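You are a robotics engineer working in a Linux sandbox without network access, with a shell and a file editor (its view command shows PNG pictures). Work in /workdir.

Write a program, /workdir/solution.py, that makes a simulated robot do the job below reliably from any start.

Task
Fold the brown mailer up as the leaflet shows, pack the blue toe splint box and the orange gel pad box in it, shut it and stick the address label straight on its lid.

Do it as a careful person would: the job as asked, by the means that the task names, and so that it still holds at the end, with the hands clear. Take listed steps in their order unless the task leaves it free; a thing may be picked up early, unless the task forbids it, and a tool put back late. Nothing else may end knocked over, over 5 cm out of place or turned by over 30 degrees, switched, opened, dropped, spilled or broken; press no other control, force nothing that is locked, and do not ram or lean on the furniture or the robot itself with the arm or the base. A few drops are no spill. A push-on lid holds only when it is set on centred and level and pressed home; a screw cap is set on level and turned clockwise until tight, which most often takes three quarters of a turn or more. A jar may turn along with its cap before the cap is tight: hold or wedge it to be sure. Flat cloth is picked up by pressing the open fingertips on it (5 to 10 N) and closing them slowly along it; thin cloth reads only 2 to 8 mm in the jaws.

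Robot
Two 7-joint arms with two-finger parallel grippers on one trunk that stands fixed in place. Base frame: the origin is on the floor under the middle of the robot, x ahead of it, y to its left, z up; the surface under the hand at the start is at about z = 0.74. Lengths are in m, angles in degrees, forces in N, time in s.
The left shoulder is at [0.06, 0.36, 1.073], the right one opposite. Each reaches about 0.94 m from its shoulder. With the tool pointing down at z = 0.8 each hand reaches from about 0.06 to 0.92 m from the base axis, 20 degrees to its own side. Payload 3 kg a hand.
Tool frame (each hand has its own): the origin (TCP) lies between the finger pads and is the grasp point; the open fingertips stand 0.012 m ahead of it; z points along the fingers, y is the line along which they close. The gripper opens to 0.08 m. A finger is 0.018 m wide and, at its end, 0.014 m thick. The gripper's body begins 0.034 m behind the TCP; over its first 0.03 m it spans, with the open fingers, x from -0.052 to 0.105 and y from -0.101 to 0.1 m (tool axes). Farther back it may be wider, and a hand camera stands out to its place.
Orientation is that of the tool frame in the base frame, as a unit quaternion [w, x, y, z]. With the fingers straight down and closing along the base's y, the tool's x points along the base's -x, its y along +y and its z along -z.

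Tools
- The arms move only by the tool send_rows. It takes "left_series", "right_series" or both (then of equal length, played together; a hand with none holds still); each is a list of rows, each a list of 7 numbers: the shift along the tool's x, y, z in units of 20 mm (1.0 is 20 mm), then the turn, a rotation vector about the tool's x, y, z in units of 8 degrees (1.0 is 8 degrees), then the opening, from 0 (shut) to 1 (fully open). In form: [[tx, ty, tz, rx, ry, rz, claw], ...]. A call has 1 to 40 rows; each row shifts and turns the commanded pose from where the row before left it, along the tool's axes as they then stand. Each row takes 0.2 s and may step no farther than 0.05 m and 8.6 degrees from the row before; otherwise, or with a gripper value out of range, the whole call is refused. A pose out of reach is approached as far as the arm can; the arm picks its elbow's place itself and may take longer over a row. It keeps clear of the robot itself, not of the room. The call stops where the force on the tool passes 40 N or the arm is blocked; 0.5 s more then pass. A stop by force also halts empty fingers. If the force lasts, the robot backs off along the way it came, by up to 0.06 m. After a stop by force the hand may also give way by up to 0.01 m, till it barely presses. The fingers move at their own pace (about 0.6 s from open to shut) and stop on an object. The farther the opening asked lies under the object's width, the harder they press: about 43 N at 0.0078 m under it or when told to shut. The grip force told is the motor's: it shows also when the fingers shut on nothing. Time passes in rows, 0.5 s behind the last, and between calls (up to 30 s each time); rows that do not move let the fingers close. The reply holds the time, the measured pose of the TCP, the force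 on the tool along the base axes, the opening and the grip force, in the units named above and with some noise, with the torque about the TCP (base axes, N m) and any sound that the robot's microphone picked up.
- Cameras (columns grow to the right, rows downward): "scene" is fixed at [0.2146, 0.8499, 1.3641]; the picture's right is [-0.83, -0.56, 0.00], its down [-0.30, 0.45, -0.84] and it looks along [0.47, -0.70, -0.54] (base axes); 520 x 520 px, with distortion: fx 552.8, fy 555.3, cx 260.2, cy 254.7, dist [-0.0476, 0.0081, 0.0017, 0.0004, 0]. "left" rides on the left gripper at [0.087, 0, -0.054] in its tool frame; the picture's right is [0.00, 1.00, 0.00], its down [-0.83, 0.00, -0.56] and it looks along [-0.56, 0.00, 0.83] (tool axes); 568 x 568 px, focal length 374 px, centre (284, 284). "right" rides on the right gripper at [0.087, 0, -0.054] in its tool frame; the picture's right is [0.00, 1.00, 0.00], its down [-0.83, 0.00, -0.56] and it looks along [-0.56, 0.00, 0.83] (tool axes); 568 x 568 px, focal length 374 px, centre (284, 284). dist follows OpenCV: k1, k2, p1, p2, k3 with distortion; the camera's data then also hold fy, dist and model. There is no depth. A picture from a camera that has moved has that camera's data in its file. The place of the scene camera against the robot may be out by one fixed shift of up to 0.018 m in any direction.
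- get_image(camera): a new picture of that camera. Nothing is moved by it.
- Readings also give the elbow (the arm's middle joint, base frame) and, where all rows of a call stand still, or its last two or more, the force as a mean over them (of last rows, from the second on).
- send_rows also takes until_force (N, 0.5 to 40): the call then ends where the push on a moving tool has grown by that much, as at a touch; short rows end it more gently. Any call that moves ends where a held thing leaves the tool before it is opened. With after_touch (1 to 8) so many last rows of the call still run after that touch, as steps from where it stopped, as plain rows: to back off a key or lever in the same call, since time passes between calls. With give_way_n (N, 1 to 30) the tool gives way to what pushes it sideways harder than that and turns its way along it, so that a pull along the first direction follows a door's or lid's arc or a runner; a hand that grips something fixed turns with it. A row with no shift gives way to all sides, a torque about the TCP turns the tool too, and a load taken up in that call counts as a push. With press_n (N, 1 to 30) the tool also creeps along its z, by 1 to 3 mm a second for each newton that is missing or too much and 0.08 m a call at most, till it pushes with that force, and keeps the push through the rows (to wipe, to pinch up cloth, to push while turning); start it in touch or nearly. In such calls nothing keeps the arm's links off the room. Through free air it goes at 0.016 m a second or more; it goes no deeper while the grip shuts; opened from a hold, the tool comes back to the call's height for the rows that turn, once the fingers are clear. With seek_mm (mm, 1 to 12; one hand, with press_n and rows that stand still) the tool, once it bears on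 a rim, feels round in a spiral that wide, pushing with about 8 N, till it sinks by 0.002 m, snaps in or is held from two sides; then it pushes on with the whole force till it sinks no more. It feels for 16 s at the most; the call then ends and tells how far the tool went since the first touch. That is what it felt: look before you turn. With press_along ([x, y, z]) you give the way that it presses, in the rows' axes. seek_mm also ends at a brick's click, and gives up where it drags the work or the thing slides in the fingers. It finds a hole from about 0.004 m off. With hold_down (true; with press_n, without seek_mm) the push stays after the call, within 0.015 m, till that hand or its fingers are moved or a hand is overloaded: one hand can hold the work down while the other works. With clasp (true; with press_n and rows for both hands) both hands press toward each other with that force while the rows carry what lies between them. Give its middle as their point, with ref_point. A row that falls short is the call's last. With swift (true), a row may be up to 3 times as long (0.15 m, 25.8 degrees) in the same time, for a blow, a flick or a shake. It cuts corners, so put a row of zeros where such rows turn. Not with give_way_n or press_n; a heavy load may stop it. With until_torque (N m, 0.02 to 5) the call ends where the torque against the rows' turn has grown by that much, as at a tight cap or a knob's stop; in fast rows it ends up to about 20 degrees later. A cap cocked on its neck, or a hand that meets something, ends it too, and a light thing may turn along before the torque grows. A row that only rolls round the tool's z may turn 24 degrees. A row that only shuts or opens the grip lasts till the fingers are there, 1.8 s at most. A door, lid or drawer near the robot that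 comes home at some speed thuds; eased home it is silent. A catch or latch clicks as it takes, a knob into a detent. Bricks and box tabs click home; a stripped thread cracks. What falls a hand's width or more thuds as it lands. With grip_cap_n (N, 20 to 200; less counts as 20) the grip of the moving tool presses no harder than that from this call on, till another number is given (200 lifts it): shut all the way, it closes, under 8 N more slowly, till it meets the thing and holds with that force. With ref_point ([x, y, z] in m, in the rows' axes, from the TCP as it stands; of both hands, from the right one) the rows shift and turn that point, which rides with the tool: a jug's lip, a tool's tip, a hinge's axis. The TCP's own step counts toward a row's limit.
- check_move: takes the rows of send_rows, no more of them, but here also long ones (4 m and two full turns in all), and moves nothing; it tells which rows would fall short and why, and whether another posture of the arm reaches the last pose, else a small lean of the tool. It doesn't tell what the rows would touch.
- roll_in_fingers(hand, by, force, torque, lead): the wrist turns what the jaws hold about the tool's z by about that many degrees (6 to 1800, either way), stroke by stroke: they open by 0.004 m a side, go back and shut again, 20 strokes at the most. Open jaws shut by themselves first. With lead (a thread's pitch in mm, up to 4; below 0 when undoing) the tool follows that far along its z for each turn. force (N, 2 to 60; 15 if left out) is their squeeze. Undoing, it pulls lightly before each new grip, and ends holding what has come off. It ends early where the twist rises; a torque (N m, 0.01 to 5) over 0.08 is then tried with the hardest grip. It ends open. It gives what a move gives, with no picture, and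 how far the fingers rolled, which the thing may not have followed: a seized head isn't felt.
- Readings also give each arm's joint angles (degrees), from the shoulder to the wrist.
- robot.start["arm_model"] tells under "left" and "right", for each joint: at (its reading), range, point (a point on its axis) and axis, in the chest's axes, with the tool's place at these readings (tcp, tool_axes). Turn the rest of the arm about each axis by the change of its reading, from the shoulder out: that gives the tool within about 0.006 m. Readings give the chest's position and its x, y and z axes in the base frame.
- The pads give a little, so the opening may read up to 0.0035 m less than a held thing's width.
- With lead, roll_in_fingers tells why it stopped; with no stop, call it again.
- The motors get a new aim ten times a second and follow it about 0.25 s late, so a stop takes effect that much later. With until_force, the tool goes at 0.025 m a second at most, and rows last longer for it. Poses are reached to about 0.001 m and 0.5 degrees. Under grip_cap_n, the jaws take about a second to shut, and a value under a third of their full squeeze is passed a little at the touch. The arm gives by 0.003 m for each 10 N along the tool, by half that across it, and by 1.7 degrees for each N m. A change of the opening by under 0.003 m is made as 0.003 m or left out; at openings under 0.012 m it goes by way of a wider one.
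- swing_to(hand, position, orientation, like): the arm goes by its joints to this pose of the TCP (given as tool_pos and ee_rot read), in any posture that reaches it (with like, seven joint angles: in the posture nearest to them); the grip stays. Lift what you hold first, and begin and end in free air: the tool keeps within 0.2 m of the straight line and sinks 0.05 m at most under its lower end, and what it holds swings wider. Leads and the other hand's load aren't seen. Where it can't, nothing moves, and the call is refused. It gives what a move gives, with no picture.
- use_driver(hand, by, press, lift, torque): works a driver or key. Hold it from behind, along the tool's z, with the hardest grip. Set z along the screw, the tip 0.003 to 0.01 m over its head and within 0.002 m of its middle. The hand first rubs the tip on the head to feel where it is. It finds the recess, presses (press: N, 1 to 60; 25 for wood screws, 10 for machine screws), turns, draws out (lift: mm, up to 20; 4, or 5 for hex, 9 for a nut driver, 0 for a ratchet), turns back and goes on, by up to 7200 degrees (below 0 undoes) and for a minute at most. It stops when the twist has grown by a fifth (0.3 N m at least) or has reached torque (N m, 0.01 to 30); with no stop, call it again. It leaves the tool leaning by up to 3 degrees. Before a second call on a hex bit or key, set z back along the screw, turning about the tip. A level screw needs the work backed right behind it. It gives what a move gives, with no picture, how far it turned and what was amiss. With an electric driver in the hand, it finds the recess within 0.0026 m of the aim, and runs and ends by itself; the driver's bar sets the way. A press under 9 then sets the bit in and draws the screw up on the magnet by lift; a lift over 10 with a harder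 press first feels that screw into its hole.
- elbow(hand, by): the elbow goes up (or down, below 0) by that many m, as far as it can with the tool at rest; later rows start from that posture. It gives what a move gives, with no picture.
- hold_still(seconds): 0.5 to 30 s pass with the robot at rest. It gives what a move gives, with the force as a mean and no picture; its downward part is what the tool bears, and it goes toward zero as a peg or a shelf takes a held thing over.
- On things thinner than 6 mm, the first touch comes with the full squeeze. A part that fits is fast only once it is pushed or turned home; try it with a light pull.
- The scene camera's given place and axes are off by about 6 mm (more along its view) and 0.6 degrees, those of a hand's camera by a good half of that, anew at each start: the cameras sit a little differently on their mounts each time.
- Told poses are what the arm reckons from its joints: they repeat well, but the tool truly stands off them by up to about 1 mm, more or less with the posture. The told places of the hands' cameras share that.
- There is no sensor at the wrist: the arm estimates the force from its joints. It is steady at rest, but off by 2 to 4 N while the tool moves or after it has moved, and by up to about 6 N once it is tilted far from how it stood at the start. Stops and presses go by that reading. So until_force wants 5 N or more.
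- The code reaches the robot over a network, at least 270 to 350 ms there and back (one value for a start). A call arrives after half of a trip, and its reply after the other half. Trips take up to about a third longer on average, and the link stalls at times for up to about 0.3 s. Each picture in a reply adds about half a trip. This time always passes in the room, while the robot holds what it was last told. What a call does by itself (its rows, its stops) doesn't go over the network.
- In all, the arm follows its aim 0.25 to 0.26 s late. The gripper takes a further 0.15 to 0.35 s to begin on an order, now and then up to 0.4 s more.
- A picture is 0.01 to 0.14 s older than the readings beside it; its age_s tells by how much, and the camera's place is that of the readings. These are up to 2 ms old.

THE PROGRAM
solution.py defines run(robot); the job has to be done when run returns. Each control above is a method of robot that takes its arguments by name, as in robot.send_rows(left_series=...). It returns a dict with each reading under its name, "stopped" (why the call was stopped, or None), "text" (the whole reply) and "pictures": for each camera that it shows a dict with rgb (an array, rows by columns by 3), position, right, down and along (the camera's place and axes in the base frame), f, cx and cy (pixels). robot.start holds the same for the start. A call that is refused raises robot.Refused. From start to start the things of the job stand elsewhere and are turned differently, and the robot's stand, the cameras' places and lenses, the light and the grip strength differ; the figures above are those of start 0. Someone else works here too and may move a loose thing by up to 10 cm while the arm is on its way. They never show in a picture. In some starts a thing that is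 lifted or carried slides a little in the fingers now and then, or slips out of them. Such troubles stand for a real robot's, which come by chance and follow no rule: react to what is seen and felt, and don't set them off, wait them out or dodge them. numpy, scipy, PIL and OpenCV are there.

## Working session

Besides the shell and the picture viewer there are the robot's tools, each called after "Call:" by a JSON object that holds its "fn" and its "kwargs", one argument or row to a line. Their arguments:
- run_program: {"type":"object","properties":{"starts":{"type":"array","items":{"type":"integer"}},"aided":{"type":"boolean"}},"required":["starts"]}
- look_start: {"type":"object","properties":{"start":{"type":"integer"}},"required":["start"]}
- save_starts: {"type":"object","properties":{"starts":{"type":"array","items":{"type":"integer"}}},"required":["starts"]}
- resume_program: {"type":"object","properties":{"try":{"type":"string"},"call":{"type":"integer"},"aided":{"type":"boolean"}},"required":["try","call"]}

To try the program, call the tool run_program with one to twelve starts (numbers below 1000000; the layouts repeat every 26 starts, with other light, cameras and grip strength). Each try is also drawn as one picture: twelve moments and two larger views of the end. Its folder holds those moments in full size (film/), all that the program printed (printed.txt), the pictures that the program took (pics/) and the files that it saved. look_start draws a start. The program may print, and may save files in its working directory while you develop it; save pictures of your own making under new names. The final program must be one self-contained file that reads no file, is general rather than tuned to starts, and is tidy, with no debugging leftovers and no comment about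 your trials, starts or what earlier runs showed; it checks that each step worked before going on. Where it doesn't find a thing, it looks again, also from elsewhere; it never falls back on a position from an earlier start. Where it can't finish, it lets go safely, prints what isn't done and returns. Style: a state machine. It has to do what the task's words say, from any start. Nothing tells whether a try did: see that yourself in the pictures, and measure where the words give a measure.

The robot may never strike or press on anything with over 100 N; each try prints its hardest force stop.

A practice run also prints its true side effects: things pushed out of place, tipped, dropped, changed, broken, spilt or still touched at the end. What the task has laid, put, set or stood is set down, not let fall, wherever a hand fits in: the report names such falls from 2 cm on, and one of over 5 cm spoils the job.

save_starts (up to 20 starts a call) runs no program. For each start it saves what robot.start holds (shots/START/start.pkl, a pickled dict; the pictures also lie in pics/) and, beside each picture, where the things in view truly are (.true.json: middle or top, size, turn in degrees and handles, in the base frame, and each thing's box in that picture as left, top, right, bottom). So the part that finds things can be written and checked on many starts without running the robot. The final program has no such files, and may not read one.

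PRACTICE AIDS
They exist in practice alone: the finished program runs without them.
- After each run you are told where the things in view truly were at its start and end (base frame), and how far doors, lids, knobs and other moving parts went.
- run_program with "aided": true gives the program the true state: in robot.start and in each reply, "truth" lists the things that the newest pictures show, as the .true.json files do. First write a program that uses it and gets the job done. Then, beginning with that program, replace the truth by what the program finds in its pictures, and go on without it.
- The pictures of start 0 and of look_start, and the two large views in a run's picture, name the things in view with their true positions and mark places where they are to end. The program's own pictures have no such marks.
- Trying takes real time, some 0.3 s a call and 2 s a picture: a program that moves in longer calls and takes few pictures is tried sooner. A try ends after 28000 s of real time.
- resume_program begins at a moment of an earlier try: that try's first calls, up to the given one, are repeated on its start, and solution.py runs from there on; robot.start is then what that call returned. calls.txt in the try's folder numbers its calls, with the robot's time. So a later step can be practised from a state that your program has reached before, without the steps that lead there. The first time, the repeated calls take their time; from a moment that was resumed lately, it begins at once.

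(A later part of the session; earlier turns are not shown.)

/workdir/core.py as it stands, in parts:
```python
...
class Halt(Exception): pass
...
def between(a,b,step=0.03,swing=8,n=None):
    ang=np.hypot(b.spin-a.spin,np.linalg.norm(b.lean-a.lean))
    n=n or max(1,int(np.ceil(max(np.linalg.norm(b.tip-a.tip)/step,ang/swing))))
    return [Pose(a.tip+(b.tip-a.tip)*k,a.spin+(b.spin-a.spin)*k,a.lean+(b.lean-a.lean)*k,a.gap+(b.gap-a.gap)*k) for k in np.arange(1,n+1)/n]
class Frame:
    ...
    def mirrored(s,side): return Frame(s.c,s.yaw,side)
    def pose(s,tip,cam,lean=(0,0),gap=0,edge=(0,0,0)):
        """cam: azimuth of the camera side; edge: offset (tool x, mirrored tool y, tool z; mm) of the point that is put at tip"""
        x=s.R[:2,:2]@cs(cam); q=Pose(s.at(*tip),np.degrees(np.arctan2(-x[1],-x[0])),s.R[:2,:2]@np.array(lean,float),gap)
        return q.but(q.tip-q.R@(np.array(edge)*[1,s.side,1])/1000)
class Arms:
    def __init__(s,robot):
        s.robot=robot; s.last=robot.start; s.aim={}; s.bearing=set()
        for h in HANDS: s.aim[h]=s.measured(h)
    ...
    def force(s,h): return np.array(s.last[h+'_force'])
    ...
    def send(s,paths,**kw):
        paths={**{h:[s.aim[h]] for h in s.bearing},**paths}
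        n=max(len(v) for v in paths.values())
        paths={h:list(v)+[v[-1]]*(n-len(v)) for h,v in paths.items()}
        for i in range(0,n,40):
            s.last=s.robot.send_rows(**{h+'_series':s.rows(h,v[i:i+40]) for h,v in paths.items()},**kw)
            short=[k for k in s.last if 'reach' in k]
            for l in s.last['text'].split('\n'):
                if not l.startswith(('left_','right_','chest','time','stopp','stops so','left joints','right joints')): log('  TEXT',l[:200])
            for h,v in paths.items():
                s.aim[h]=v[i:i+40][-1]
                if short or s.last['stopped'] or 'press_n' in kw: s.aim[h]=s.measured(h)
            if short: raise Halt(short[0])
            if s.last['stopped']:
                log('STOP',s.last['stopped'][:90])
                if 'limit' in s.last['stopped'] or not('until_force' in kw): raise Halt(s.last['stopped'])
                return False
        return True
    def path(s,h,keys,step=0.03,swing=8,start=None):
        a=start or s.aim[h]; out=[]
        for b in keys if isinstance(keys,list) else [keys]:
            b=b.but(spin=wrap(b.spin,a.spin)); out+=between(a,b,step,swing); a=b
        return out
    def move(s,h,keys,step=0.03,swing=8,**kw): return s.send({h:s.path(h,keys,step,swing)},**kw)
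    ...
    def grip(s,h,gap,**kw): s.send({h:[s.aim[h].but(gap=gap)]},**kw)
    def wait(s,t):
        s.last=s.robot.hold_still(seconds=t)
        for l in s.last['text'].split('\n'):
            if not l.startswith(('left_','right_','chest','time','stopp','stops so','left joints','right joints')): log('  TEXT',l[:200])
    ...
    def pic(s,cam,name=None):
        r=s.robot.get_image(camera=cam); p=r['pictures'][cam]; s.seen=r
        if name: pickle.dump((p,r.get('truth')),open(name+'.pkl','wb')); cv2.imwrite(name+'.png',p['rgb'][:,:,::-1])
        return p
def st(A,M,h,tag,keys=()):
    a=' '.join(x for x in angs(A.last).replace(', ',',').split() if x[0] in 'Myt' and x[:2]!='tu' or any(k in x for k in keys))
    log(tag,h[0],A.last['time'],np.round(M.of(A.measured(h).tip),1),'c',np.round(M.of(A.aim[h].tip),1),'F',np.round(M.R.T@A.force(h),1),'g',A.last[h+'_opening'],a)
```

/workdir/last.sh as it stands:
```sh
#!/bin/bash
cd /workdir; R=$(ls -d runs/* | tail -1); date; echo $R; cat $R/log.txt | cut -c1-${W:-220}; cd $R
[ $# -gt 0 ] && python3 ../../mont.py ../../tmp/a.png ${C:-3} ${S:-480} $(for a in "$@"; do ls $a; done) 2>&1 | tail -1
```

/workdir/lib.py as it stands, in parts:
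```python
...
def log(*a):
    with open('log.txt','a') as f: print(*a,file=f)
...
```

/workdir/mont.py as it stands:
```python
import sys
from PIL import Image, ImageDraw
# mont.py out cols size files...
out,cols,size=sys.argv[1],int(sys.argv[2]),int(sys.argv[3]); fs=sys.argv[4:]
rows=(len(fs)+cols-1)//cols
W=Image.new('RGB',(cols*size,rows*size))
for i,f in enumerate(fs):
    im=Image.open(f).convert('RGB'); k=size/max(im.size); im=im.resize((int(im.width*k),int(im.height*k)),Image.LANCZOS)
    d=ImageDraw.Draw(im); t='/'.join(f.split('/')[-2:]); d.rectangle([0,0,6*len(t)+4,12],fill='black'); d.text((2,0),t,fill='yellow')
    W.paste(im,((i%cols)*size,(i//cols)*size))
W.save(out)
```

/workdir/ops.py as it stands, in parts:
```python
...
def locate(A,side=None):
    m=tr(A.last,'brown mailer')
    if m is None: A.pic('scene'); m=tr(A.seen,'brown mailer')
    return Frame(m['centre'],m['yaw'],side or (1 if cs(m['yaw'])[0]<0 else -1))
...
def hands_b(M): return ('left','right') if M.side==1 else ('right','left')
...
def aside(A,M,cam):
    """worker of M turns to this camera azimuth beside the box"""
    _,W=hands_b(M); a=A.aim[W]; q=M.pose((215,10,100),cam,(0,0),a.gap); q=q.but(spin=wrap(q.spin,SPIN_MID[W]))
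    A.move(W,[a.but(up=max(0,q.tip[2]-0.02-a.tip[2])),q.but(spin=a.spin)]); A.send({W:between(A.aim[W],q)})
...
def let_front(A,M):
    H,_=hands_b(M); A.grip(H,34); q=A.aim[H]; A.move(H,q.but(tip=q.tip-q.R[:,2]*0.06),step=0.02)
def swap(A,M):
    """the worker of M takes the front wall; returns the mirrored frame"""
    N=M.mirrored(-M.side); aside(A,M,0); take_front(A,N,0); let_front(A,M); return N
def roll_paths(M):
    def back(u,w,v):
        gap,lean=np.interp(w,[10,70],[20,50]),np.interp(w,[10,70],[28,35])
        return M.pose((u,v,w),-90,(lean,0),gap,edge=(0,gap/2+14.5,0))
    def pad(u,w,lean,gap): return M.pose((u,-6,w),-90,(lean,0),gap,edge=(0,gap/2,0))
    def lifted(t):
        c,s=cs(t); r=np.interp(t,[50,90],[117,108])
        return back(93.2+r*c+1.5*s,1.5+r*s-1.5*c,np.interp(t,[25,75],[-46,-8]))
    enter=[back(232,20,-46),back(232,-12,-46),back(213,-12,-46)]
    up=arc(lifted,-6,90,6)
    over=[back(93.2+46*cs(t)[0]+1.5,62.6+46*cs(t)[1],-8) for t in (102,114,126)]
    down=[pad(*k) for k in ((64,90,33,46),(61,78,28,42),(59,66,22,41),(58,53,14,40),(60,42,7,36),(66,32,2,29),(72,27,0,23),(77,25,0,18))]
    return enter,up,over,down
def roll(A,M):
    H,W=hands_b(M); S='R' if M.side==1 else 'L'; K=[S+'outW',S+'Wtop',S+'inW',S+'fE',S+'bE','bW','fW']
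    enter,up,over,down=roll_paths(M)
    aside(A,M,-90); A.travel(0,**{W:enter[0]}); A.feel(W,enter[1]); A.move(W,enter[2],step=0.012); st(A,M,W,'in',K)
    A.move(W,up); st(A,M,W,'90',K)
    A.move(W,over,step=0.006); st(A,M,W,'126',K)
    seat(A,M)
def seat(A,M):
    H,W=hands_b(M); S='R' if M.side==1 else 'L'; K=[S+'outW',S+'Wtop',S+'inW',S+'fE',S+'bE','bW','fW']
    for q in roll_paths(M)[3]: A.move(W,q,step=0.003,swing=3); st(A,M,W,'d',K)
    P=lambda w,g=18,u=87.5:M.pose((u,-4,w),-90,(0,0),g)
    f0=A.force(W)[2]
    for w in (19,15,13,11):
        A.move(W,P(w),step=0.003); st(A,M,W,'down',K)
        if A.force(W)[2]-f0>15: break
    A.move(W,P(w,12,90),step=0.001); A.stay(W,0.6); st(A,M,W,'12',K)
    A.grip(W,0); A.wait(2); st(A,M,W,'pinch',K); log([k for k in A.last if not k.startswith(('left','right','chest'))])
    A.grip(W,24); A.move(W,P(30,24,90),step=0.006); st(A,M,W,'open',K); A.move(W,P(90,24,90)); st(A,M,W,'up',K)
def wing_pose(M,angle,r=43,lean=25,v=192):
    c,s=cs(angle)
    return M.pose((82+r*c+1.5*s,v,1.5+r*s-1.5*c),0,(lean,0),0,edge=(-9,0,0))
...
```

Call:
{"fn": "resume_program", "kwargs": {
  "try": "044_start9",
  "call": 163,
  "aided": true
}}

```text
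start 9: the program crashed; ended at 473 s after 4 calls; force stops 1, the hardest at 40 N; side effects: parcel front is still touched; parcel right side is still touched; parcel right inner is still touched; parcel right roll is still touched; picture: runs/045_start9/film.png
truly, at the start (base frame, m): brown mailer middle [0.536, 0.162, 0.741], turned -81.0 degrees; blue toe splint box middle [0.604, 0.457, 0.749], turned 46.0 degrees; brown mailer inside top [0.54, 0.163, 0.743], turned -81.0 degrees; orange gel pad box middle [0.804, 0.395, 0.748], turned 15.0 degrees; address label middle [0.719, -0.194, 0.815], turned -58.0 degrees; brown mailer left inner wall middle [0.507, 0.351, 0.741], turned to 0.0 degrees (shut 90.0, open 0.0); brown mailer left wall top middle [0.512, 0.318, 0.741], turned to 0.0 degrees (shut 90.0, open 0.0); brown mailer left outer wall middle [0.517, 0.285, 0.741], turned to -0.0 degrees (shut 90.0, open 0.0); brown mailer left back ear middle [0.603, 0.289, 0.741], turned to 0.0 degrees (shut 90.0, open 0.0); brown mailer left front ear middle [0.434, 0.263, 0.741], turned to -0.0 degrees (shut 90.0, open 0.0); brown mailer right inner wall middle [0.565, -0.027, 0.741], turned to 0.0 degrees (shut 90.0, open 0.0); brown mailer right wall top middle [0.56, 0.006, 0.741], turned to 0.0 degrees (shut 90.0, open 0.0); brown mailer right outer wall middle [0.555, 0.04, 0.741], turned to -0.0 degrees (shut 90.0, open 0.0); brown mailer right back ear middle [0.638, 0.062, 0.741], turned to 0.0 degrees (shut 90.0, open 0.0); brown mailer left lid wing middle [0.691, 0.292, 0.741], turned to 0.0 degrees (shut 90.0, open 0.0); label feeder middle [0.755, -0.172, 0.777], turned -58.0 degrees
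truly, at the end (base frame, m): brown mailer middle [0.429, 0.08, 0.742], turned -89.0 degrees; blue toe splint box middle [0.604, 0.457, 0.749], turned 46.0 degrees; orange gel pad box middle [0.804, 0.395, 0.748], turned 15.0 degrees; address label middle [0.719, -0.194, 0.815], turned -58.0 degrees; brown mailer right outer wall middle [0.43, -0.013, 0.772], turned to 90.3 degrees (shut 90.0, open 0.0); brown mailer right inner wall middle [0.43, -0.007, 0.776], turned to 118.3 degrees (shut 90.0, open 0.0); brown mailer right front ear middle [0.396, -0.01, 0.773], turned to 89.8 degrees (shut 90.0, open 0.0); brown mailer right wall top middle [0.43, -0.01, 0.804], turned to 61.4 degrees (shut 90.0, open 0.0); brown mailer left front ear middle [0.394, 0.172, 0.773], turned to 86.2 degrees (shut 90.0, open 0.0); brown mailer right back ear middle [0.466, -0.009, 0.774], turned to 90.0 degrees (shut 90.0, open 0.0); brown mailer front wall middle [0.37, 0.08, 0.772], turned to 84.6 degrees (shut 90.0, open 0.0); brown mailer left outer wall middle [0.428, 0.204, 0.742], turned to 0.3 degrees (shut 90.0, open 0.0); brown mailer back wall middle [0.49, 0.081, 0.772], turned to 81.1 degrees (shut 90.0, open 0.0); brown mailer right lid wing middle [0.539, -0.002, 0.843], turned to 85.6 degrees (shut 90.0, open 0.0); brown mailer lid middle [0.546, 0.081, 0.823], turned to -59.1 degrees (shut 90.0, open 0.0); brown mailer left lid wing middle [0.537, 0.165, 0.844], turned to 85.5 degrees (shut 90.0, open 0.0)
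truly, parts that move: brown mailer left inner wall turns from 90 (shut) to 0 (open) degrees: 0 at the start, 0 to 0 on the way, 0 at the end; brown mailer left wall top turns from 90 (shut) to 0 (open) degrees: 0 at the start, 0 to 0 on the way, -0 at the end; brown mailer left outer wall turns from 90 (shut) to 0 (open) degrees: -0 at the start, -0 to 0.3 on the way, 0.3 at the end; brown mailer left back ear turns from 90 (shut) to 0 (open) degrees: 0 at the start, 0 to 81.2 on the way, 81.2 at the end; brown mailer left front ear turns from 90 (shut) to 0 (open) degrees: -0 at the start, -0 to 86.2 on the way, 86.2 at the end; brown mailer right inner wall turns from 90 (shut) to 0 (open) degrees: 0 at the start, 0 to 118.3 on the way, 118.3 at the end; brown mailer right wall top turns from 90 (shut) to 0 (open) degrees: 0 at the start, 0 to 69.5 on the way, 61.4 at the end; brown mailer right outer wall turns from 90 (shut) to 0 (open) degrees: -0 at the start, -0 to 91.5 on the way, 90.3 at the end
Traceback (most recent call last):
  File "solution.py", line 11, in run
    A.grip(W,0); st(A,M,W,'pinch',K)
    ~~~~~~^^^^^
  File "/workdir/core.py", line 103, in grip
    def grip(s,h,gap,**kw): s.send({h:[s.aim[h].but(gap=gap)]},**kw)
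                            ~~~~~~^^^^^^^^^^^^^^^^^^^^^^^^^^^^^^^^^^
  File "/workdir/core.py", line 69, in send
    if 'limit' in s.last['stopped'] or not('until_force' in kw): raise Halt(s.last['stopped'])
                                                                 ^^^^^^^^^^^^^^^^^^^^^^^^^^^^^
core.Halt: stopped in row 1 (right hand): the force on the tool passed its limit at 40 N (the readings are from after the stop); the commanded pose is now the measured one
```

```bash
cd /workdir && ./last.sh
```

```text
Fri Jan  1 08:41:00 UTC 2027
runs/045_start9
down r 469.1 [85.7 -3.  21.2] c [87.5 -2.  19. ] F [ 1.  -5.8 16.3] g 0.0194 M[0.428,0.079,0.742] y-90 t0 bW=79.6 fW=84.8 RbE=89.4 RfE=89.4 RinW=112 RoutW=89.5 RWtop=54.3
down r 470.3 [85.9 -2.6 21. ] c [87.5 -2.  15. ] F [ 2.3 -7.7 23.7] g 0.0191 M[0.429,0.079,0.742] y-90 t0 bW=80 fW=84.7 RbE=89.4 RfE=89.4 RinW=110.4 RoutW=89.4 RWtop=56.5
down r 471.4 [85.9 -2.3 20.8] c [87.5 -2.  13. ] F [ 4.3 -8.2 28.7] g 0.0194 M[0.429,0.079,0.742] y-90 t0 bW=80.3 fW=84.5 RbE=89.4 RfE=89.4 RinW=108.2 RoutW=89.4 RWtop=59
STOP stopped in row 1 (right hand): the force on the tool passed its limit at 40 N (the reading
```

```bash
cd /workdir && python3 - <<'E'
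import re
s=open('core.py').read()
s=s.replace("""                if 'limit' in s.last['stopped'] or not('until_force' in kw): raise Halt(s.last['stopped'])""","""                if 'left the tool' in s.last['stopped']: return s.send({h:between(s.aim[h],v[-1],0.005) for h,v in paths.items()},**kw)
                if 'limit' in s.last['stopped'] or not('until_force' in kw): raise Halt(s.last['stopped'])""")
open('core.py','w').write(s)
E
cat > solution.py <<'E'
import sys; sys.path.insert(0,'/workdir')
from ops import *
def run(robot):
    A=Arms(robot); M=locate(A,1); H,W=hands_b(M)
    S='R'; K=[S+'outW',S+'Wtop',S+'inW',S+'fE',S+'bE','bW','fW']
    A.aim[W]=M.pose((86,-6,25),-90,(0,0),18)
    P=lambda w,g=18,u=89.8:M.pose((u,-2,w),-90,(0,0),g)
    A.move(W,P(27,18,88),step=0.003); st(A,M,W,'18',K)
    A.move(W,P(27,0),step=0.003); A.wait(3); st(A,M,W,'pinch',K)
    A.grip(W,12); A.wait(1); st(A,M,W,'12',K)
    f0=A.force(W)[2]
    for w in (21,17,14,11,9,7,5):
        A.move(W,P(w,12),step=0.003); st(A,M,W,'down',K)
        if A.force(W)[2]>27: break
    for k in range(3):
        A.wait(2); st(A,M,W,'wait',K)
    for u in (91,92,93,94):
        A.move(W,P(w,12,u),step=0.003); A.wait(1); st(A,M,W,'out',K)
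    A.grip(W,24); st(A,M,W,'24',K); A.move(W,P(30,24,90),step=0.006); st(A,M,W,'open',K); A.grip(W,60);st(A,M,W,'60',K)
E
```

```text
(no output)
```

Call:
{"fn": "resume_program", "kwargs": {
  "try": "044_start9",
  "call": 163,
  "aided": true
}}

```text
start 9: the program ran to its end; ended at 511 s after 25 calls; force stops 0; side effects: parcel front is still touched; parcel right inner is still touched; picture: runs/046_start9/film.png
truly, at the start (base frame, m): brown mailer middle [0.536, 0.162, 0.741], turned -81.0 degrees; blue toe splint box middle [0.604, 0.457, 0.749], turned 46.0 degrees; brown mailer inside top [0.54, 0.163, 0.743], turned -81.0 degrees; orange gel pad box middle [0.804, 0.395, 0.748], turned 15.0 degrees; address label middle [0.719, -0.194, 0.815], turned -58.0 degrees; brown mailer left inner wall middle [0.507, 0.351, 0.741], turned to 0.0 degrees (shut 90.0, open 0.0); brown mailer left wall top middle [0.512, 0.318, 0.741], turned to 0.0 degrees (shut 90.0, open 0.0); brown mailer left outer wall middle [0.517, 0.285, 0.741], turned to -0.0 degrees (shut 90.0, open 0.0); brown mailer left back ear middle [0.603, 0.289, 0.741], turned to 0.0 degrees (shut 90.0, open 0.0); brown mailer left front ear middle [0.434, 0.263, 0.741], turned to -0.0 degrees (shut 90.0, open 0.0); brown mailer right inner wall middle [0.565, -0.027, 0.741], turned to 0.0 degrees (shut 90.0, open 0.0); brown mailer right wall top middle [0.56, 0.006, 0.741], turned to 0.0 degrees (shut 90.0, open 0.0); brown mailer right outer wall middle [0.555, 0.04, 0.741], turned to -0.0 degrees (shut 90.0, open 0.0); brown mailer right back ear middle [0.638, 0.062, 0.741], turned to 0.0 degrees (shut 90.0, open 0.0); brown mailer left lid wing middle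 [0.691, 0.292, 0.741], turned to 0.0 degrees (shut 90.0, open 0.0); label feeder middle [0.755, -0.172, 0.777], turned -58.0 degrees
truly, at the end (base frame, m): brown mailer middle [0.428, 0.079, 0.742], turned -90.0 degrees; blue toe splint box middle [0.604, 0.457, 0.749], turned 46.0 degrees; brown mailer inside top [0.432, 0.079, 0.743], turned -90.0 degrees; orange gel pad box middle [0.804, 0.395, 0.748], turned 15.0 degrees; address label middle [0.719, -0.194, 0.815], turned -58.0 degrees; brown mailer right outer wall middle [0.427, -0.016, 0.772], turned to 87.0 degrees (shut 90.0, open 0.0); brown mailer right inner wall middle [0.427, 0.006, 0.784], turned to 91.2 degrees (shut 90.0, open 0.0); brown mailer right wall top middle [0.427, -0.015, 0.805], turned to 52.0 degrees (shut 90.0, open 0.0); brown mailer right front ear middle [0.393, -0.012, 0.773], turned to 89.0 degrees (shut 90.0, open 0.0); brown mailer right back ear middle [0.463, -0.012, 0.774], turned to 88.9 degrees (shut 90.0, open 0.0); brown mailer left front ear middle [0.394, 0.17, 0.773], turned to 86.2 degrees (shut 90.0, open 0.0); brown mailer front wall middle [0.369, 0.079, 0.772], turned to 84.8 degrees (shut 90.0, open 0.0); brown mailer left outer wall middle [0.428, 0.203, 0.742], turned to 0.3 degrees (shut 90.0, open 0.0); brown mailer back wall middle [0.488, 0.078, 0.772], turned to 82.5 degrees (shut 90.0, open 0.0); brown mailer right lid wing middle [0.534, -0.006, 0.844], turned to 85.6 degrees (shut 90.0, open 0.0); brown mailer lid middle [0.543, 0.078, 0.824], turned to -59.1 degrees (shut 90.0, open 0.0)
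truly, parts that move: brown mailer left inner wall turns from 90 (shut) to 0 (open) degrees: 0 at the start, 0 to 0 on the way, 0 at the end; brown mailer left wall top turns from 90 (shut) to 0 (open) degrees: 0 at the start, 0 to 0 on the way, 0 at the end; brown mailer left outer wall turns from 90 (shut) to 0 (open) degrees: -0 at the start, -0 to 0.3 on the way, 0.3 at the end; brown mailer left back ear turns from 90 (shut) to 0 (open) degrees: 0 at the start, 0 to 0 on the way, 0 at the end; brown mailer left front ear turns from 90 (shut) to 0 (open) degrees: -0 at the start, -0 to 86.2 on the way, 86.2 at the end; brown mailer right inner wall turns from 90 (shut) to 0 (open) degrees: 0 at the start, 0 to 122.4 on the way, 91.2 at the end; brown mailer right wall top turns from 90 (shut) to 0 (open) degrees: 0 at the start, 0 to 71 on the way, 52 at the end; brown mailer right outer wall turns from 90 (shut) to 0 (open) degrees: -0 at the start, -0 to 90.5 on the way, 87 at the end
```

```bash
cd /workdir && ./last.sh
```

```text
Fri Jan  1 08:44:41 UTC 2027
runs/046_start9
18 r 468.7 [86.8 -2.  27.8] c [88. -2. 27.] F [-3.  -4.1  5.1] g 0.0185 M[0.43,0.079,0.742] y-90 t0 bW=79.4 fW=84.5 RbE=89.4 RfE=89.4 RinW=111.5 RoutW=89.5 RWtop=54.1
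pinch r 473.7 [90.  -1.4 27.4] c [89.8 -2.  27. ] F [-0.2 -4.6  2.5] g 0.0088 M[0.43,0.08,0.742] y-89 t0 bW=80.9 fW=84.5 RbE=90 RfE=89.9 RinW=121.6 RoutW=90.4 RWtop=57.9
12 r 477.4 [89.8 -1.9 27.4] c [89.8 -2.  27. ] F [-2.1 -1.9 -0.5] g 0.0121 M[0.429,0.079,0.742] y-90 t0 bW=81.2 fW=84.2 RbE=89.8 RfE=89.9 RinW=120 RoutW=90.3 RWtop=55.3
down r 478.9 [89.3 -0.6 21.7] c [89.8 -2.  21. ] F [ 0.1 -0.3  1.7] g 0.0121 M[0.428,0.079,0.742] y-90 t0 bW=81.2 fW=84.6 RbE=89.9 RfE=89.9 RinW=119.5 RoutW=90.3 RWtop=56.1
down r 480.2 [89.  -0.1 21. ] c [89.8 -2.  17. ] F [ 1.1 -2.5 11.7] g 0.0123 M[0.428,0.079,0.742] y-90 t0 bW=81.3 fW=84.7 RbE=89.7 RfE=89.7 RinW=117.8 RoutW=90.2 RWtop=57.5
down r 481.5 [88.9  0.2 20.7] c [89.8 -2.  14. ] F [ 3.4 -2.4 16.6] g 0.0128 M[0.428,0.079,0.742] y-90 t0 bW=81.5 fW=84.7 RbE=89.6 RfE=89.6 RinW=114.5 RoutW=90 RWtop=60.6
down r 482.7 [88.6 -0.  20.4] c [89.8 -2.  11. ] F [ 5.3 -4.6 23.9] g 0.0132 M[0.428,0.079,0.742] y-90 t0 bW=81.8 fW=84.6 RbE=89.6 RfE=89.6 RinW=109.5 RoutW=90 RWtop=65.2
down r 483.8 [88.4 -0.  20.3] c [89.8 -2.   9. ] F [ 5.9 -5.1 26.9] g 0.0134 M[0.428,0.079,0.742] y-90 t0 bW=82.1 fW=84.6 RbE=89.6 RfE=89.6 RinW=108 RoutW=90 RWtop=66.7
down r 484.8 [88.3  0.1 20.1] c [89.8 -2.   7. ] F [ 4.9 -5.  31. ] g 0.0136 M[0.428,0.079,0.742] y-90 t0 bW=82.3 fW=84.6 RbE=89.6 RfE=89.6 RinW=105.5 RoutW=90 RWtop=69
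wait r 487.7 [88.1  0.4 19.7] c [89.8 -2.   7. ] F [ 4.5 -5.1 30.7] g 0.0136 M[0.429,0.079,0.742] y-90 t0 bW=82.6 fW=84.5 RbE=89.5 RfE=89.5 RinW=104.3 RoutW=89.9 RWtop=70.3
wait r 490.5 [88.1  0.5 19.7] c [89.8 -2.   7. ] F [ 4.8 -4.2 31.1] g 0.0136 M[0.429,0.08,0.742] y-90 t0 bW=82.6 fW=84.5 RbE=89.4 RfE=89.5 RinW=103.8 RoutW=89.6 RWtop=70.8
wait r 493.4 [88.   0.7 19.7] c [89.8 -2.   7. ] F [ 4.8 -4.  30.4] g 0.0136 M[0.429,0.08,0.742] y-90 t0 bW=82.6 fW=84.6 RbE=89.4 RfE=89.4 RinW=103.6 RoutW=89.5 RWtop=71
out r 496.3 [88.   0.9 19.7] c [91. -2.  7.] F [ 3.5 -3.4 30.6] g 0.0136 M[0.429,0.08,0.742] y-90 t0 bW=82.6 fW=84.6 RbE=89.4 RfE=89.4 RinW=103.6 RoutW=89.5 RWtop=71
out r 499.2 [88.   1.3 19.8] c [92. -2.  7.] F [ 0.2 -4.2 30.3] g 0.0136 M[0.429,0.08,0.742] y-90 t0 bW=82.6 fW=84.6 RbE=89.4 RfE=89.4 RinW=103.6 RoutW=89.5 RWtop=71
out r 502.1 [88.3  1.4 19.8] c [93. -2.  7.] F [-1.8 -3.6 28.6] g 0.0134 M[0.429,0.08,0.742] y-90 t0 bW=82.6 fW=84.5 RbE=89.4 RfE=89.4 RinW=103.6 RoutW=89.5 RWtop=71
out r 505.1 [88.5  1.4 19.8] c [94. -2.  7.] F [-4.2 -2.5 27.7] g 0.0134 M[0.429,0.079,0.742] y-90 t0 bW=82.6 fW=84.5 RbE=89.4 RfE=89.4 RinW=103.7 RoutW=89.5 RWtop=71
24 r 507.3 [88.6  0.9 20.6] c [94. -2.  7.] F [-0.1 -1.1  1.1] g 0.0242 M[0.429,0.079,0.742] y-90 t0 bW=82.5 fW=84.6 RbE=89.4 RfE=89.4 RinW=104.1 RoutW=89.2 RWtop=63.7
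open r 508.9 [89.8 -1.  29.7] c [90. -2. 30.] F [-2.2 -0.5 -0.2] g 0.0242 M[0.428,0.078,0.742] y-90 t0 bW=82.5 fW=84.5 RbE=89.3 RfE=89.4 RinW=105 RoutW=89.1 RWtop=60.3
60 r 510.4 [89.5 -1.  30.1] c [90. -2. 30.] F [-1.3 -0.4  0.2] g 0.0603 M[0.428,0.079,0.742] y-90 t0 bW=82.5 fW=84.8 RbE=88.9 RfE=89 RinW=91.2 RoutW=87 RWtop=52
```

```bash
cd /workdir && cat > solution.py <<'E'
import sys; sys.path.insert(0,'/workdir')
from ops import *
def run(robot):
    A=Arms(robot); M=locate(A,1); H,W=hands_b(M)
    S='R'; K=[S+'outW',S+'Wtop',S+'inW',S+'fE',S+'bE','bW','fW']
    A.aim[W]=M.pose((86,-6,25),-90,(0,0),18)
    P=lambda w,u,g=20:M.pose((u+g/2,-2,w),-90,(0,0),g)
    for u in (80,83,86,88,90):
        A.move(W,P(26,u),step=0.003); st(A,M,W,u,K); st(A,M,H,'   ')
    for w in (21,17,14,11,9,7,5):
        A.move(W,P(w,u),step=0.003); st(A,M,W,'down',K)
        if A.force(W)[2]>27: break
    for k in range(3):
        A.wait(2); st(A,M,W,'wait',K)
    A.move(W,P(30,80),step=0.006); st(A,M,W,'open',K); A.grip(W,60);st(A,M,W,'60',K)
E
```

```text
(no output)
```

Call:
{"fn": "resume_program", "kwargs": {
  "try": "044_start9",
  "call": 163,
  "aided": true
}}

```text
start 9: the program ran to its end; ended at 493 s after 16 calls; force stops 0; side effects: parcel front is still touched; picture: runs/047_start9/film.png
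truly, at the start (base frame, m): brown mailer middle [0.536, 0.162, 0.741], turned -81.0 degrees; blue toe splint box middle [0.604, 0.457, 0.749], turned 46.0 degrees; brown mailer inside top [0.54, 0.163, 0.743], turned -81.0 degrees; orange gel pad box middle [0.804, 0.395, 0.748], turned 15.0 degrees; address label middle [0.719, -0.194, 0.815], turned -58.0 degrees; brown mailer left inner wall middle [0.507, 0.351, 0.741], turned to 0.0 degrees (shut 90.0, open 0.0); brown mailer left wall top middle [0.512, 0.318, 0.741], turned to 0.0 degrees (shut 90.0, open 0.0); brown mailer left outer wall middle [0.517, 0.285, 0.741], turned to -0.0 degrees (shut 90.0, open 0.0); brown mailer left back ear middle [0.603, 0.289, 0.741], turned to 0.0 degrees (shut 90.0, open 0.0); brown mailer left front ear middle [0.434, 0.263, 0.741], turned to -0.0 degrees (shut 90.0, open 0.0); brown mailer right inner wall middle [0.565, -0.027, 0.741], turned to 0.0 degrees (shut 90.0, open 0.0); brown mailer right wall top middle [0.56, 0.006, 0.741], turned to 0.0 degrees (shut 90.0, open 0.0); brown mailer right outer wall middle [0.555, 0.04, 0.741], turned to -0.0 degrees (shut 90.0, open 0.0); brown mailer right back ear middle [0.638, 0.062, 0.741], turned to 0.0 degrees (shut 90.0, open 0.0); brown mailer left lid wing middle [0.691, 0.292, 0.741], turned to 0.0 degrees (shut 90.0, open 0.0); label feeder middle [0.755, -0.172, 0.777], turned -58.0 degrees
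truly, at the end (base frame, m): brown mailer middle [0.428, 0.078, 0.743], turned -90.0 degrees; blue toe splint box middle [0.604, 0.457, 0.749], turned 46.0 degrees; brown mailer inside top [0.432, 0.078, 0.744], turned -90.0 degrees; orange gel pad box middle [0.804, 0.395, 0.748], turned 15.0 degrees; address label middle [0.719, -0.194, 0.815], turned -58.0 degrees; brown mailer right inner wall middle [0.427, -0.008, 0.774], turned to 90.6 degrees (shut 90.0, open 0.0); brown mailer right outer wall middle [0.427, -0.015, 0.773], turned to 89.5 degrees (shut 90.0, open 0.0); brown mailer right wall top middle [0.426, -0.012, 0.804], turned to 88.7 degrees (shut 90.0, open 0.0); brown mailer right back ear middle [0.459, -0.012, 0.773], turned to 89.5 degrees (shut 90.0, open 0.0); brown mailer right front ear middle [0.393, -0.012, 0.773], turned to 89.5 degrees (shut 90.0, open 0.0); brown mailer left front ear middle [0.394, 0.17, 0.773], turned to 86.2 degrees (shut 90.0, open 0.0); brown mailer front wall middle [0.369, 0.079, 0.772], turned to 86.2 degrees (shut 90.0, open 0.0); brown mailer left outer wall middle [0.428, 0.202, 0.743], turned to 0.6 degrees (shut 90.0, open 0.0); brown mailer back wall middle [0.485, 0.078, 0.774], turned to 87.6 degrees (shut 90.0, open 0.0); brown mailer right lid wing middle [0.523, -0.006, 0.851], turned to 85.6 degrees (shut 90.0, open 0.0); brown mailer lid middle [0.533, 0.078, 0.832], turned to -59.1 degrees (shut 90.0, open 0.0)
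truly, parts that move: brown mailer left inner wall turns from 90 (shut) to 0 (open) degrees: 0 at the start, 0 to 0 on the way, 0 at the end; brown mailer left wall top turns from 90 (shut) to 0 (open) degrees: 0 at the start, 0 to 0 on the way, 0 at the end; brown mailer left outer wall turns from 90 (shut) to 0 (open) degrees: -0 at the start, -0 to 0.7 on the way, 0.6 at the end; brown mailer left back ear turns from 90 (shut) to 0 (open) degrees: 0 at the start, 0 to 0 on the way, 0 at the end; brown mailer left front ear turns from 90 (shut) to 0 (open) degrees: -0 at the start, -0 to 86.2 on the way, 86.2 at the end; brown mailer right inner wall turns from 90 (shut) to 0 (open) degrees: 0 at the start, 0 to 121.7 on the way, 90.6 at the end; brown mailer right wall top turns from 90 (shut) to 0 (open) degrees: 0 at the start, 0 to 89.8 on the way, 88.7 at the end; brown mailer right outer wall turns from 90 (shut) to 0 (open) degrees: -0 at the start, -0 to 90.5 on the way, 89.5 at the end
```

```bash
cd /workdir && ./last.sh
```

```text
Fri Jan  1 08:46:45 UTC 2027
runs/047_start9
80 r 469.2 [88.8 -2.1 25.2] c [90. -2. 26.] F [-2.8 -2.2  0.6] g 0.0207 M[0.428,0.077,0.742] y-90 t0 bW=79.8 fW=84.2 RbE=89.5 RfE=89.5 RinW=117.9 RoutW=89.9 RWtop=48.3
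    l 469.2 [-58.2 -59.   32.1] c [-60.1 -59.2  31.4] F [3.6 1.6 2.4] g 0.0029 M[0.428,0.077,0.742] y-90 t0
83 r 470.5 [91.9 -1.9 25.2] c [93. -2. 26.] F [-4.  -2.4 -0.3] g 0.0207 M[0.428,0.077,0.743] y-90 t1 bW=80.1 fW=84.1 RbE=89.6 RfE=89.6 RinW=119.6 RoutW=90.1 RWtop=50.4
    l 470.5 [-57.9 -58.8  32.4] c [-60.1 -59.2  31.4] F [3.9 2.  2.7] g 0.0029 M[0.428,0.077,0.743] y-90 t1
86 r 471.7 [94.6 -2.2 24.8] c [96. -2. 26.] F [-3.2 -1.8 -0.5] g 0.0207 M[0.428,0.077,0.743] y-90 t1 bW=80.4 fW=84.1 RbE=89.8 RfE=89.8 RinW=121.2 RoutW=90.3 RWtop=52.7
    l 471.7 [-57.9 -58.9  32.4] c [-60.1 -59.2  31.4] F [4.  1.6 2.9] g 0.0029 M[0.428,0.077,0.743] y-90 t1
88 r 472.8 [96.4 -1.8 25.3] c [98. -2. 26.] F [-4.1 -2.2 -1.1] g 0.0207 M[0.428,0.076,0.743] y-90 t1 bW=80.6 fW=84.1 RbE=89.9 RfE=89.9 RinW=121.7 RoutW=90.4 RWtop=54.2
    l 472.8 [-57.7 -58.8  32.5] c [-60.1 -59.2  31.4] F [4.7 2.5 2.6] g 0.0029 M[0.428,0.076,0.743] y-90 t1
90 r 473.8 [97.7 -1.4 25.4] c [100.  -2.  26.] F [-5.1 -2.8 -1.3] g 0.0209 M[0.428,0.076,0.743] y-90 t1 bW=80.8 fW=84.1 RbE=90 RfE=90 RinW=121.7 RoutW=90.5 RWtop=55.9
    l 473.8 [-57.6 -58.7  32.8] c [-60.1 -59.2  31.4] F [5.9 2.4 3. ] g 0.0029 M[0.428,0.076,0.743] y-90 t1
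down r 475.1 [98.  -1.  21.6] c [100.  -2.  21.] F [-4.5 -1.2  3. ] g 0.0209 M[0.428,0.077,0.742] y-90 t0 bW=81 fW=84.1 RbE=90 RfE=90 RinW=120.9 RoutW=90.5 RWtop=58.1
down r 476.3 [97.7 -0.8 20.9] c [100.  -2.  17.] F [-2.3 -3.4  9.1] g 0.0207 M[0.428,0.077,0.742] y-90 t0 bW=81.2 fW=84.1 RbE=90 RfE=89.9 RinW=119.8 RoutW=90.4 RWtop=59.2
down r 477.6 [97.3 -0.9 20.2] c [100.  -2.  14.] F [-0.7 -5.4 15.7] g 0.0202 M[0.428,0.077,0.742] y-90 t0 bW=81.6 fW=84.4 RbE=89.7 RfE=89.8 RinW=115.9 RoutW=90.2 RWtop=63.5
down r 478.9 [96.9 -0.8 19.8] c [100.  -2.  11.] F [-0.2 -5.9 20.8] g 0.0202 M[0.428,0.077,0.742] y-90 t0 bW=82 fW=84.4 RbE=89.6 RfE=89.7 RinW=111.5 RoutW=90.1 RWtop=67.6
down r 479.9 [96.6 -0.6 19.4] c [100.  -2.   9.] F [-0.2 -6.9 24.4] g 0.0202 M[0.428,0.077,0.742] y-90 t0 bW=82.4 fW=84.4 RbE=89.7 RfE=89.7 RinW=106.8 RoutW=90.2 RWtop=72.2
  TEXT heard: click, click
down r 481.1 [96.1 -0.5 18.6] c [100.  -2.   7.] F [-0.9 -6.6 27.4] g 0.0202 M[0.428,0.077,0.742] y-90 t0 bW=83 fW=84.4 RbE=89.7 RfE=89.8 RinW=99.5 RoutW=90.2 RWtop=79.8
wait r 483.9 [96.4 -0.3 17.7] c [100.  -2.   7.] F [-0.8 -5.4 24.8] g 0.0202 M[0.428,0.078,0.742] y-90 t0 bW=87.4 fW=84.8 RbE=89.5 RfE=89.5 RinW=90.7 RoutW=89.6 RWtop=89.7
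wait r 486.8 [96.3 -0.1 17.7] c [100.  -2.   7.] F [-1.2 -5.1 24.6] g 0.0202 M[0.428,0.078,0.742] y-90 t0 bW=87.5 fW=84.9 RbE=89.5 RfE=89.5 RinW=90.6 RoutW=89.6 RWtop=89.8
wait r 489.7 [96.2 -0.  17.7] c [100.  -2.   7.] F [-1.6 -4.6 24.5] g 0.0202 M[0.429,0.078,0.742] y-90 t0 bW=87.5 fW=84.9 RbE=89.5 RfE=89.5 RinW=90.6 RoutW=89.5 RWtop=89.8
open r 491.5 [89.8 -0.7 29.9] c [90. -2. 30.] F [-0.1 -0.3 -0.5] g 0.0202 M[0.428,0.079,0.743] y-90 t1 bW=87.6 fW=86.2 RbE=89.5 RfE=89.5 RinW=90.6 RoutW=89.5 RWtop=88.7
60 r 493.2 [89.9 -0.7 29.7] c [90. -2. 30.] F [ 0.1 -0.4 -0.3] g 0.0603 M[0.428,0.078,0.743] y-90 t1 bW=87.6 fW=86.2 RbE=89.5 RfE=89.5 RinW=90.6 RoutW=89.5 RWtop=88.7
```

```bash
cd /workdir && python3 - <<'E'
s=open('ops.py').read()
a=s.index('def seat(A,M):'); b=s.index('def wing_pose')
s=s[:a]+'''def seat(A,M):
    H,W=hands_b(M); S='R' if M.side==1 else 'L'; K=[S+'outW',S+'Wtop',S+'inW',S+'fE',S+'bE','bW','fW']
    A.move(W,roll_paths(M)[3],step=0.006,swing=5); st(A,M,W,'d',K)
    P=lambda w,u=90,g=20:M.pose((u+g/2,-2,w),-90,(0,0),g)
    f0=A.force(W)[2]
    A.move(W,P(26),step=0.003); st(A,M,W,'flat',K); A.heard=''
    A.move(W,P(14),step=0.003)
    for w in range(12,-2,-2):
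        A.move(W,P(w),step=0.003); st(A,M,W,'down',K)
        if 'click' in A.heard or A.force(W)[2]-f0>32: break
    A.wait(2); st(A,M,W,'wait',K)
    A.move(W,[P(26,86),P(32,80),P(90,80)],step=0.012); st(A,M,W,'up',K)
'''+s[b:]
s=s.replace("(72,27,0,23),(77,25,0,18))]","(73,27,0,23),(80,26,0,20))]")
open('ops.py','w').write(s)
s=open('core.py').read()
s=s.replace("s.aim={}; s.bearing=set()","s.aim={}; s.bearing=set(); s.heard=''")
s=s.replace("            short=[k for k in s.last if 'reach' in k]\n","            short=[k for k in s.last if 'reach' in k]; s.heard+=str(s.last.get('heard',''))\n")
s=s.replace("        s.last=s.robot.hold_still(seconds=t)\n","        s.last=s.robot.hold_still(seconds=t); s.heard+=str(s.last.get('heard',''))\n")
open('core.py','w').write(s)
E
cat > solution.py <<'E'
import sys; sys.path.insert(0,'/workdir')
from ops import *
def run(robot):
    A=Arms(robot); M=locate(A,1)
    seat(A,M); log(A.heard); M=swap(A,M); roll(A,M); let_front(A,M); aside(A,M.mirrored(1),-90); A.pic('scene','end')
E
```

```text
(no output)
```

Call:
{"fn": "resume_program", "kwargs": {
  "try": "042_start9",
  "call": 155,
  "aided": true
}}

```text
start 9: the program crashed; ended at 471 s after 11 calls; force stops 1, the hardest at 42 N; side effects: parcel front is still touched; parcel right inner is still touched; parcel right roll is still touched; picture: runs/048_start9/film.png
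truly, at the start (base frame, m): brown mailer middle [0.536, 0.162, 0.741], turned -81.0 degrees; blue toe splint box middle [0.604, 0.457, 0.749], turned 46.0 degrees; brown mailer inside top [0.54, 0.163, 0.743], turned -81.0 degrees; orange gel pad box middle [0.804, 0.395, 0.748], turned 15.0 degrees; address label middle [0.719, -0.194, 0.815], turned -58.0 degrees; brown mailer left inner wall middle [0.507, 0.351, 0.741], turned to 0.0 degrees (shut 90.0, open 0.0); brown mailer left wall top middle [0.512, 0.318, 0.741], turned to 0.0 degrees (shut 90.0, open 0.0); brown mailer left outer wall middle [0.517, 0.285, 0.741], turned to -0.0 degrees (shut 90.0, open 0.0); brown mailer left back ear middle [0.603, 0.289, 0.741], turned to 0.0 degrees (shut 90.0, open 0.0); brown mailer left front ear middle [0.434, 0.263, 0.741], turned to -0.0 degrees (shut 90.0, open 0.0); brown mailer right inner wall middle [0.565, -0.027, 0.741], turned to 0.0 degrees (shut 90.0, open 0.0); brown mailer right wall top middle [0.56, 0.006, 0.741], turned to 0.0 degrees (shut 90.0, open 0.0); brown mailer right outer wall middle [0.555, 0.04, 0.741], turned to -0.0 degrees (shut 90.0, open 0.0); brown mailer right back ear middle [0.638, 0.062, 0.741], turned to 0.0 degrees (shut 90.0, open 0.0); brown mailer left lid wing middle [0.691, 0.292, 0.741], turned to 0.0 degrees (shut 90.0, open 0.0); label feeder middle [0.755, -0.172, 0.777], turned -58.0 degrees
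truly, at the end (base frame, m): brown mailer middle [0.43, 0.072, 0.742], turned -90.0 degrees; blue toe splint box middle [0.604, 0.457, 0.749], turned 46.0 degrees; orange gel pad box middle [0.804, 0.395, 0.748], turned 15.0 degrees; address label middle [0.719, -0.194, 0.815], turned -58.0 degrees; brown mailer right outer wall middle [0.43, -0.021, 0.772], turned to 89.3 degrees (shut 90.0, open 0.0); brown mailer right inner wall middle [0.43, -0.011, 0.775], turned to 101.5 degrees (shut 90.0, open 0.0); brown mailer right wall top middle [0.43, -0.018, 0.804], turned to 70.3 degrees (shut 90.0, open 0.0); brown mailer right front ear middle [0.395, -0.018, 0.773], turned to 89.4 degrees (shut 90.0, open 0.0); brown mailer right back ear middle [0.465, -0.018, 0.774], turned to 89.4 degrees (shut 90.0, open 0.0); brown mailer left front ear middle [0.396, 0.164, 0.773], turned to 86.2 degrees (shut 90.0, open 0.0); brown mailer front wall middle [0.37, 0.073, 0.772], turned to 83.9 degrees (shut 90.0, open 0.0); brown mailer left outer wall middle [0.431, 0.196, 0.742], turned to 0.3 degrees (shut 90.0, open 0.0); brown mailer back wall middle [0.491, 0.072, 0.772], turned to 82.1 degrees (shut 90.0, open 0.0); brown mailer right lid wing middle [0.537, -0.012, 0.844], turned to 85.6 degrees (shut 90.0, open 0.0); brown mailer lid middle [0.546, 0.072, 0.823], turned to -59.2 degrees (shut 90.0, open 0.0); brown mailer left lid wing middle [0.538, 0.155, 0.844], turned to 85.5 degrees (shut 90.0, open 0.0)
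truly, parts that move: brown mailer left inner wall turns from 90 (shut) to 0 (open) degrees: 0 at the start, 0 to 0 on the way, 0 at the end; brown mailer left wall top turns from 90 (shut) to 0 (open) degrees: 0 at the start, 0 to 0 on the way, -0 at the end; brown mailer left outer wall turns from 90 (shut) to 0 (open) degrees: -0 at the start, -0 to 0.3 on the way, 0.3 at the end; brown mailer left back ear turns from 90 (shut) to 0 (open) degrees: 0 at the start, 0 to 81.2 on the way, 81.2 at the end; brown mailer left front ear turns from 90 (shut) to 0 (open) degrees: -0 at the start, -0 to 86.2 on the way, 86.2 at the end; brown mailer right inner wall turns from 90 (shut) to 0 (open) degrees: 0 at the start, 0 to 117.1 on the way, 101.5 at the end; brown mailer right wall top turns from 90 (shut) to 0 (open) degrees: 0 at the start, 0 to 73.5 on the way, 70.3 at the end; brown mailer right outer wall turns from 90 (shut) to 0 (open) degrees: -0 at the start, -0 to 90.5 on the way, 89.3 at the end
Traceback (most recent call last):
  File "solution.py", line 5, in run
    seat(A,M); log(A.heard); M=swap(A,M); roll(A,M); let_front(A,M); aside(A,M.mirrored(1),-90); A.pic('scene','end')
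    ~~~~^^^^^
  File "/workdir/ops.py", line 123, in seat
    A.move(W,P(w),step=0.003); st(A,M,W,'down',K)
    ~~~~~~^^^^^^^^^^^^^^^^^^^
  File "/workdir/core.py", line 78, in move
    def move(s,h,keys,step=0.03,swing=8,**kw): return s.send({h:s.path(h,keys,step,swing)},**kw)
                                                      ~~~~~~^^^^^^^^^^^^^^^^^^^^^^^^^^^^^^^^^^^^
  File "/workdir/core.py", line 70, in send
    if 'limit' in s.last['stopped'] or not('until_force' in kw): raise Halt(s.last['stopped'])
                                                                 ^^^^^^^^^^^^^^^^^^^^^^^^^^^^^
core.Halt: stopped in row 1 (right hand): the force on the tool passed its limit at 42 N (the readings are from after the stop); the commanded pose is now the measured one
```

```bash
cd /workdir && ./last.sh
```

```text
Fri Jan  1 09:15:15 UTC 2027
runs/048_start9
STOP stopped in row 17 (right hand): the held thing left the tool; the commanded pose is now th
d r 459.0 [86.6 -4.8 31.3] c [90. -6. 26.] F [-4.8 -3.5 11.6] g 0.0205 M[0.429,0.078,0.742] y-90 t0 bW=78.3 fW=84.6 RbE=89.4 RfE=89.4 RinW=111.7 RoutW=89.4 RWtop=48.9
STOP stopped in row 3 (right hand): the held thing left the tool; the commanded pose is now the
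STOP stopped in row 2 (right hand): the held thing left the tool; the commanded pose is now the
flat r 463.4 [96.7 -3.2 28.3] c [100.  -2.  26.] F [-10.   -4.4   3.7] g 0.0202 M[0.431,0.072,0.742] y-90 t0 bW=79.6 fW=83.8 RbE=89.4 RfE=89.5 RinW=114.4 RoutW=89.6 RWtop=54
down r 466.3 [97.1 -1.9 21.1] c [100.  -2.  12.] F [-5.9 -4.7 20.4] g 0.0194 M[0.43,0.072,0.742] y-90 t0 bW=80.7 fW=83.8 RbE=89.5 RfE=89.5 RinW=116.3 RoutW=89.9 RWtop=55.8
down r 467.4 [96.9 -1.8 20.7] c [100.  -2.  10.] F [-5.  -6.  24.9] g 0.0191 M[0.43,0.072,0.742] y-90 t0 bW=81.1 fW=83.8 RbE=89.4 RfE=89.5 RinW=112.3 RoutW=89.7 RWtop=60
down r 468.4 [96.6 -1.6 19.8] c [100.  -2.   8.] F [-4.4 -9.6 29.3] g 0.0194 M[0.43,0.072,0.742] y-90 t0 bW=81.5 fW=83.7 RbE=89.4 RfE=89.4 RinW=103.6 RoutW=89.4 RWtop=68.8
down r 469.5 [96.3 -1.5 19.3] c [100.  -2.   6.] F [ -3.  -10.8  32.7] g 0.0191 M[0.43,0.072,0.741] y-90 t0 bW=81.9 fW=83.7 RbE=89.5 RfE=89.4 RinW=98.9 RoutW=89.3 RWtop=73.5
STOP stopped in row 1 (right hand): the force on the tool passed its limit at 42 N (the reading
```

```bash
cd /workdir && python3 - <<'E'
s=open('ops.py').read()
s=s.replace("((64,90,33,46),(61,78,28,42),(59,66,22,41),(58,53,14,40),(60,42,7,36),(66,32,2,29),(73,27,0,23),(80,26,0,20))]","((64,90,33,48),(61,78,28,48),(59,66,22,47),(58,53,14,46),(60,42,7,43),(66,33,2,38),(73,29,0,34),(80,27,0,34))]")
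s=s.replace("P=lambda w,u=90,g=20:M.pose((u+g/2,-2,w),-90,(0,0),g)","P=lambda w,u=90,g=34:M.pose((u+g/2,-2,w),-90,(0,0),g)")
open('ops.py','w').write(s)
E
```

```text
(no output)
```

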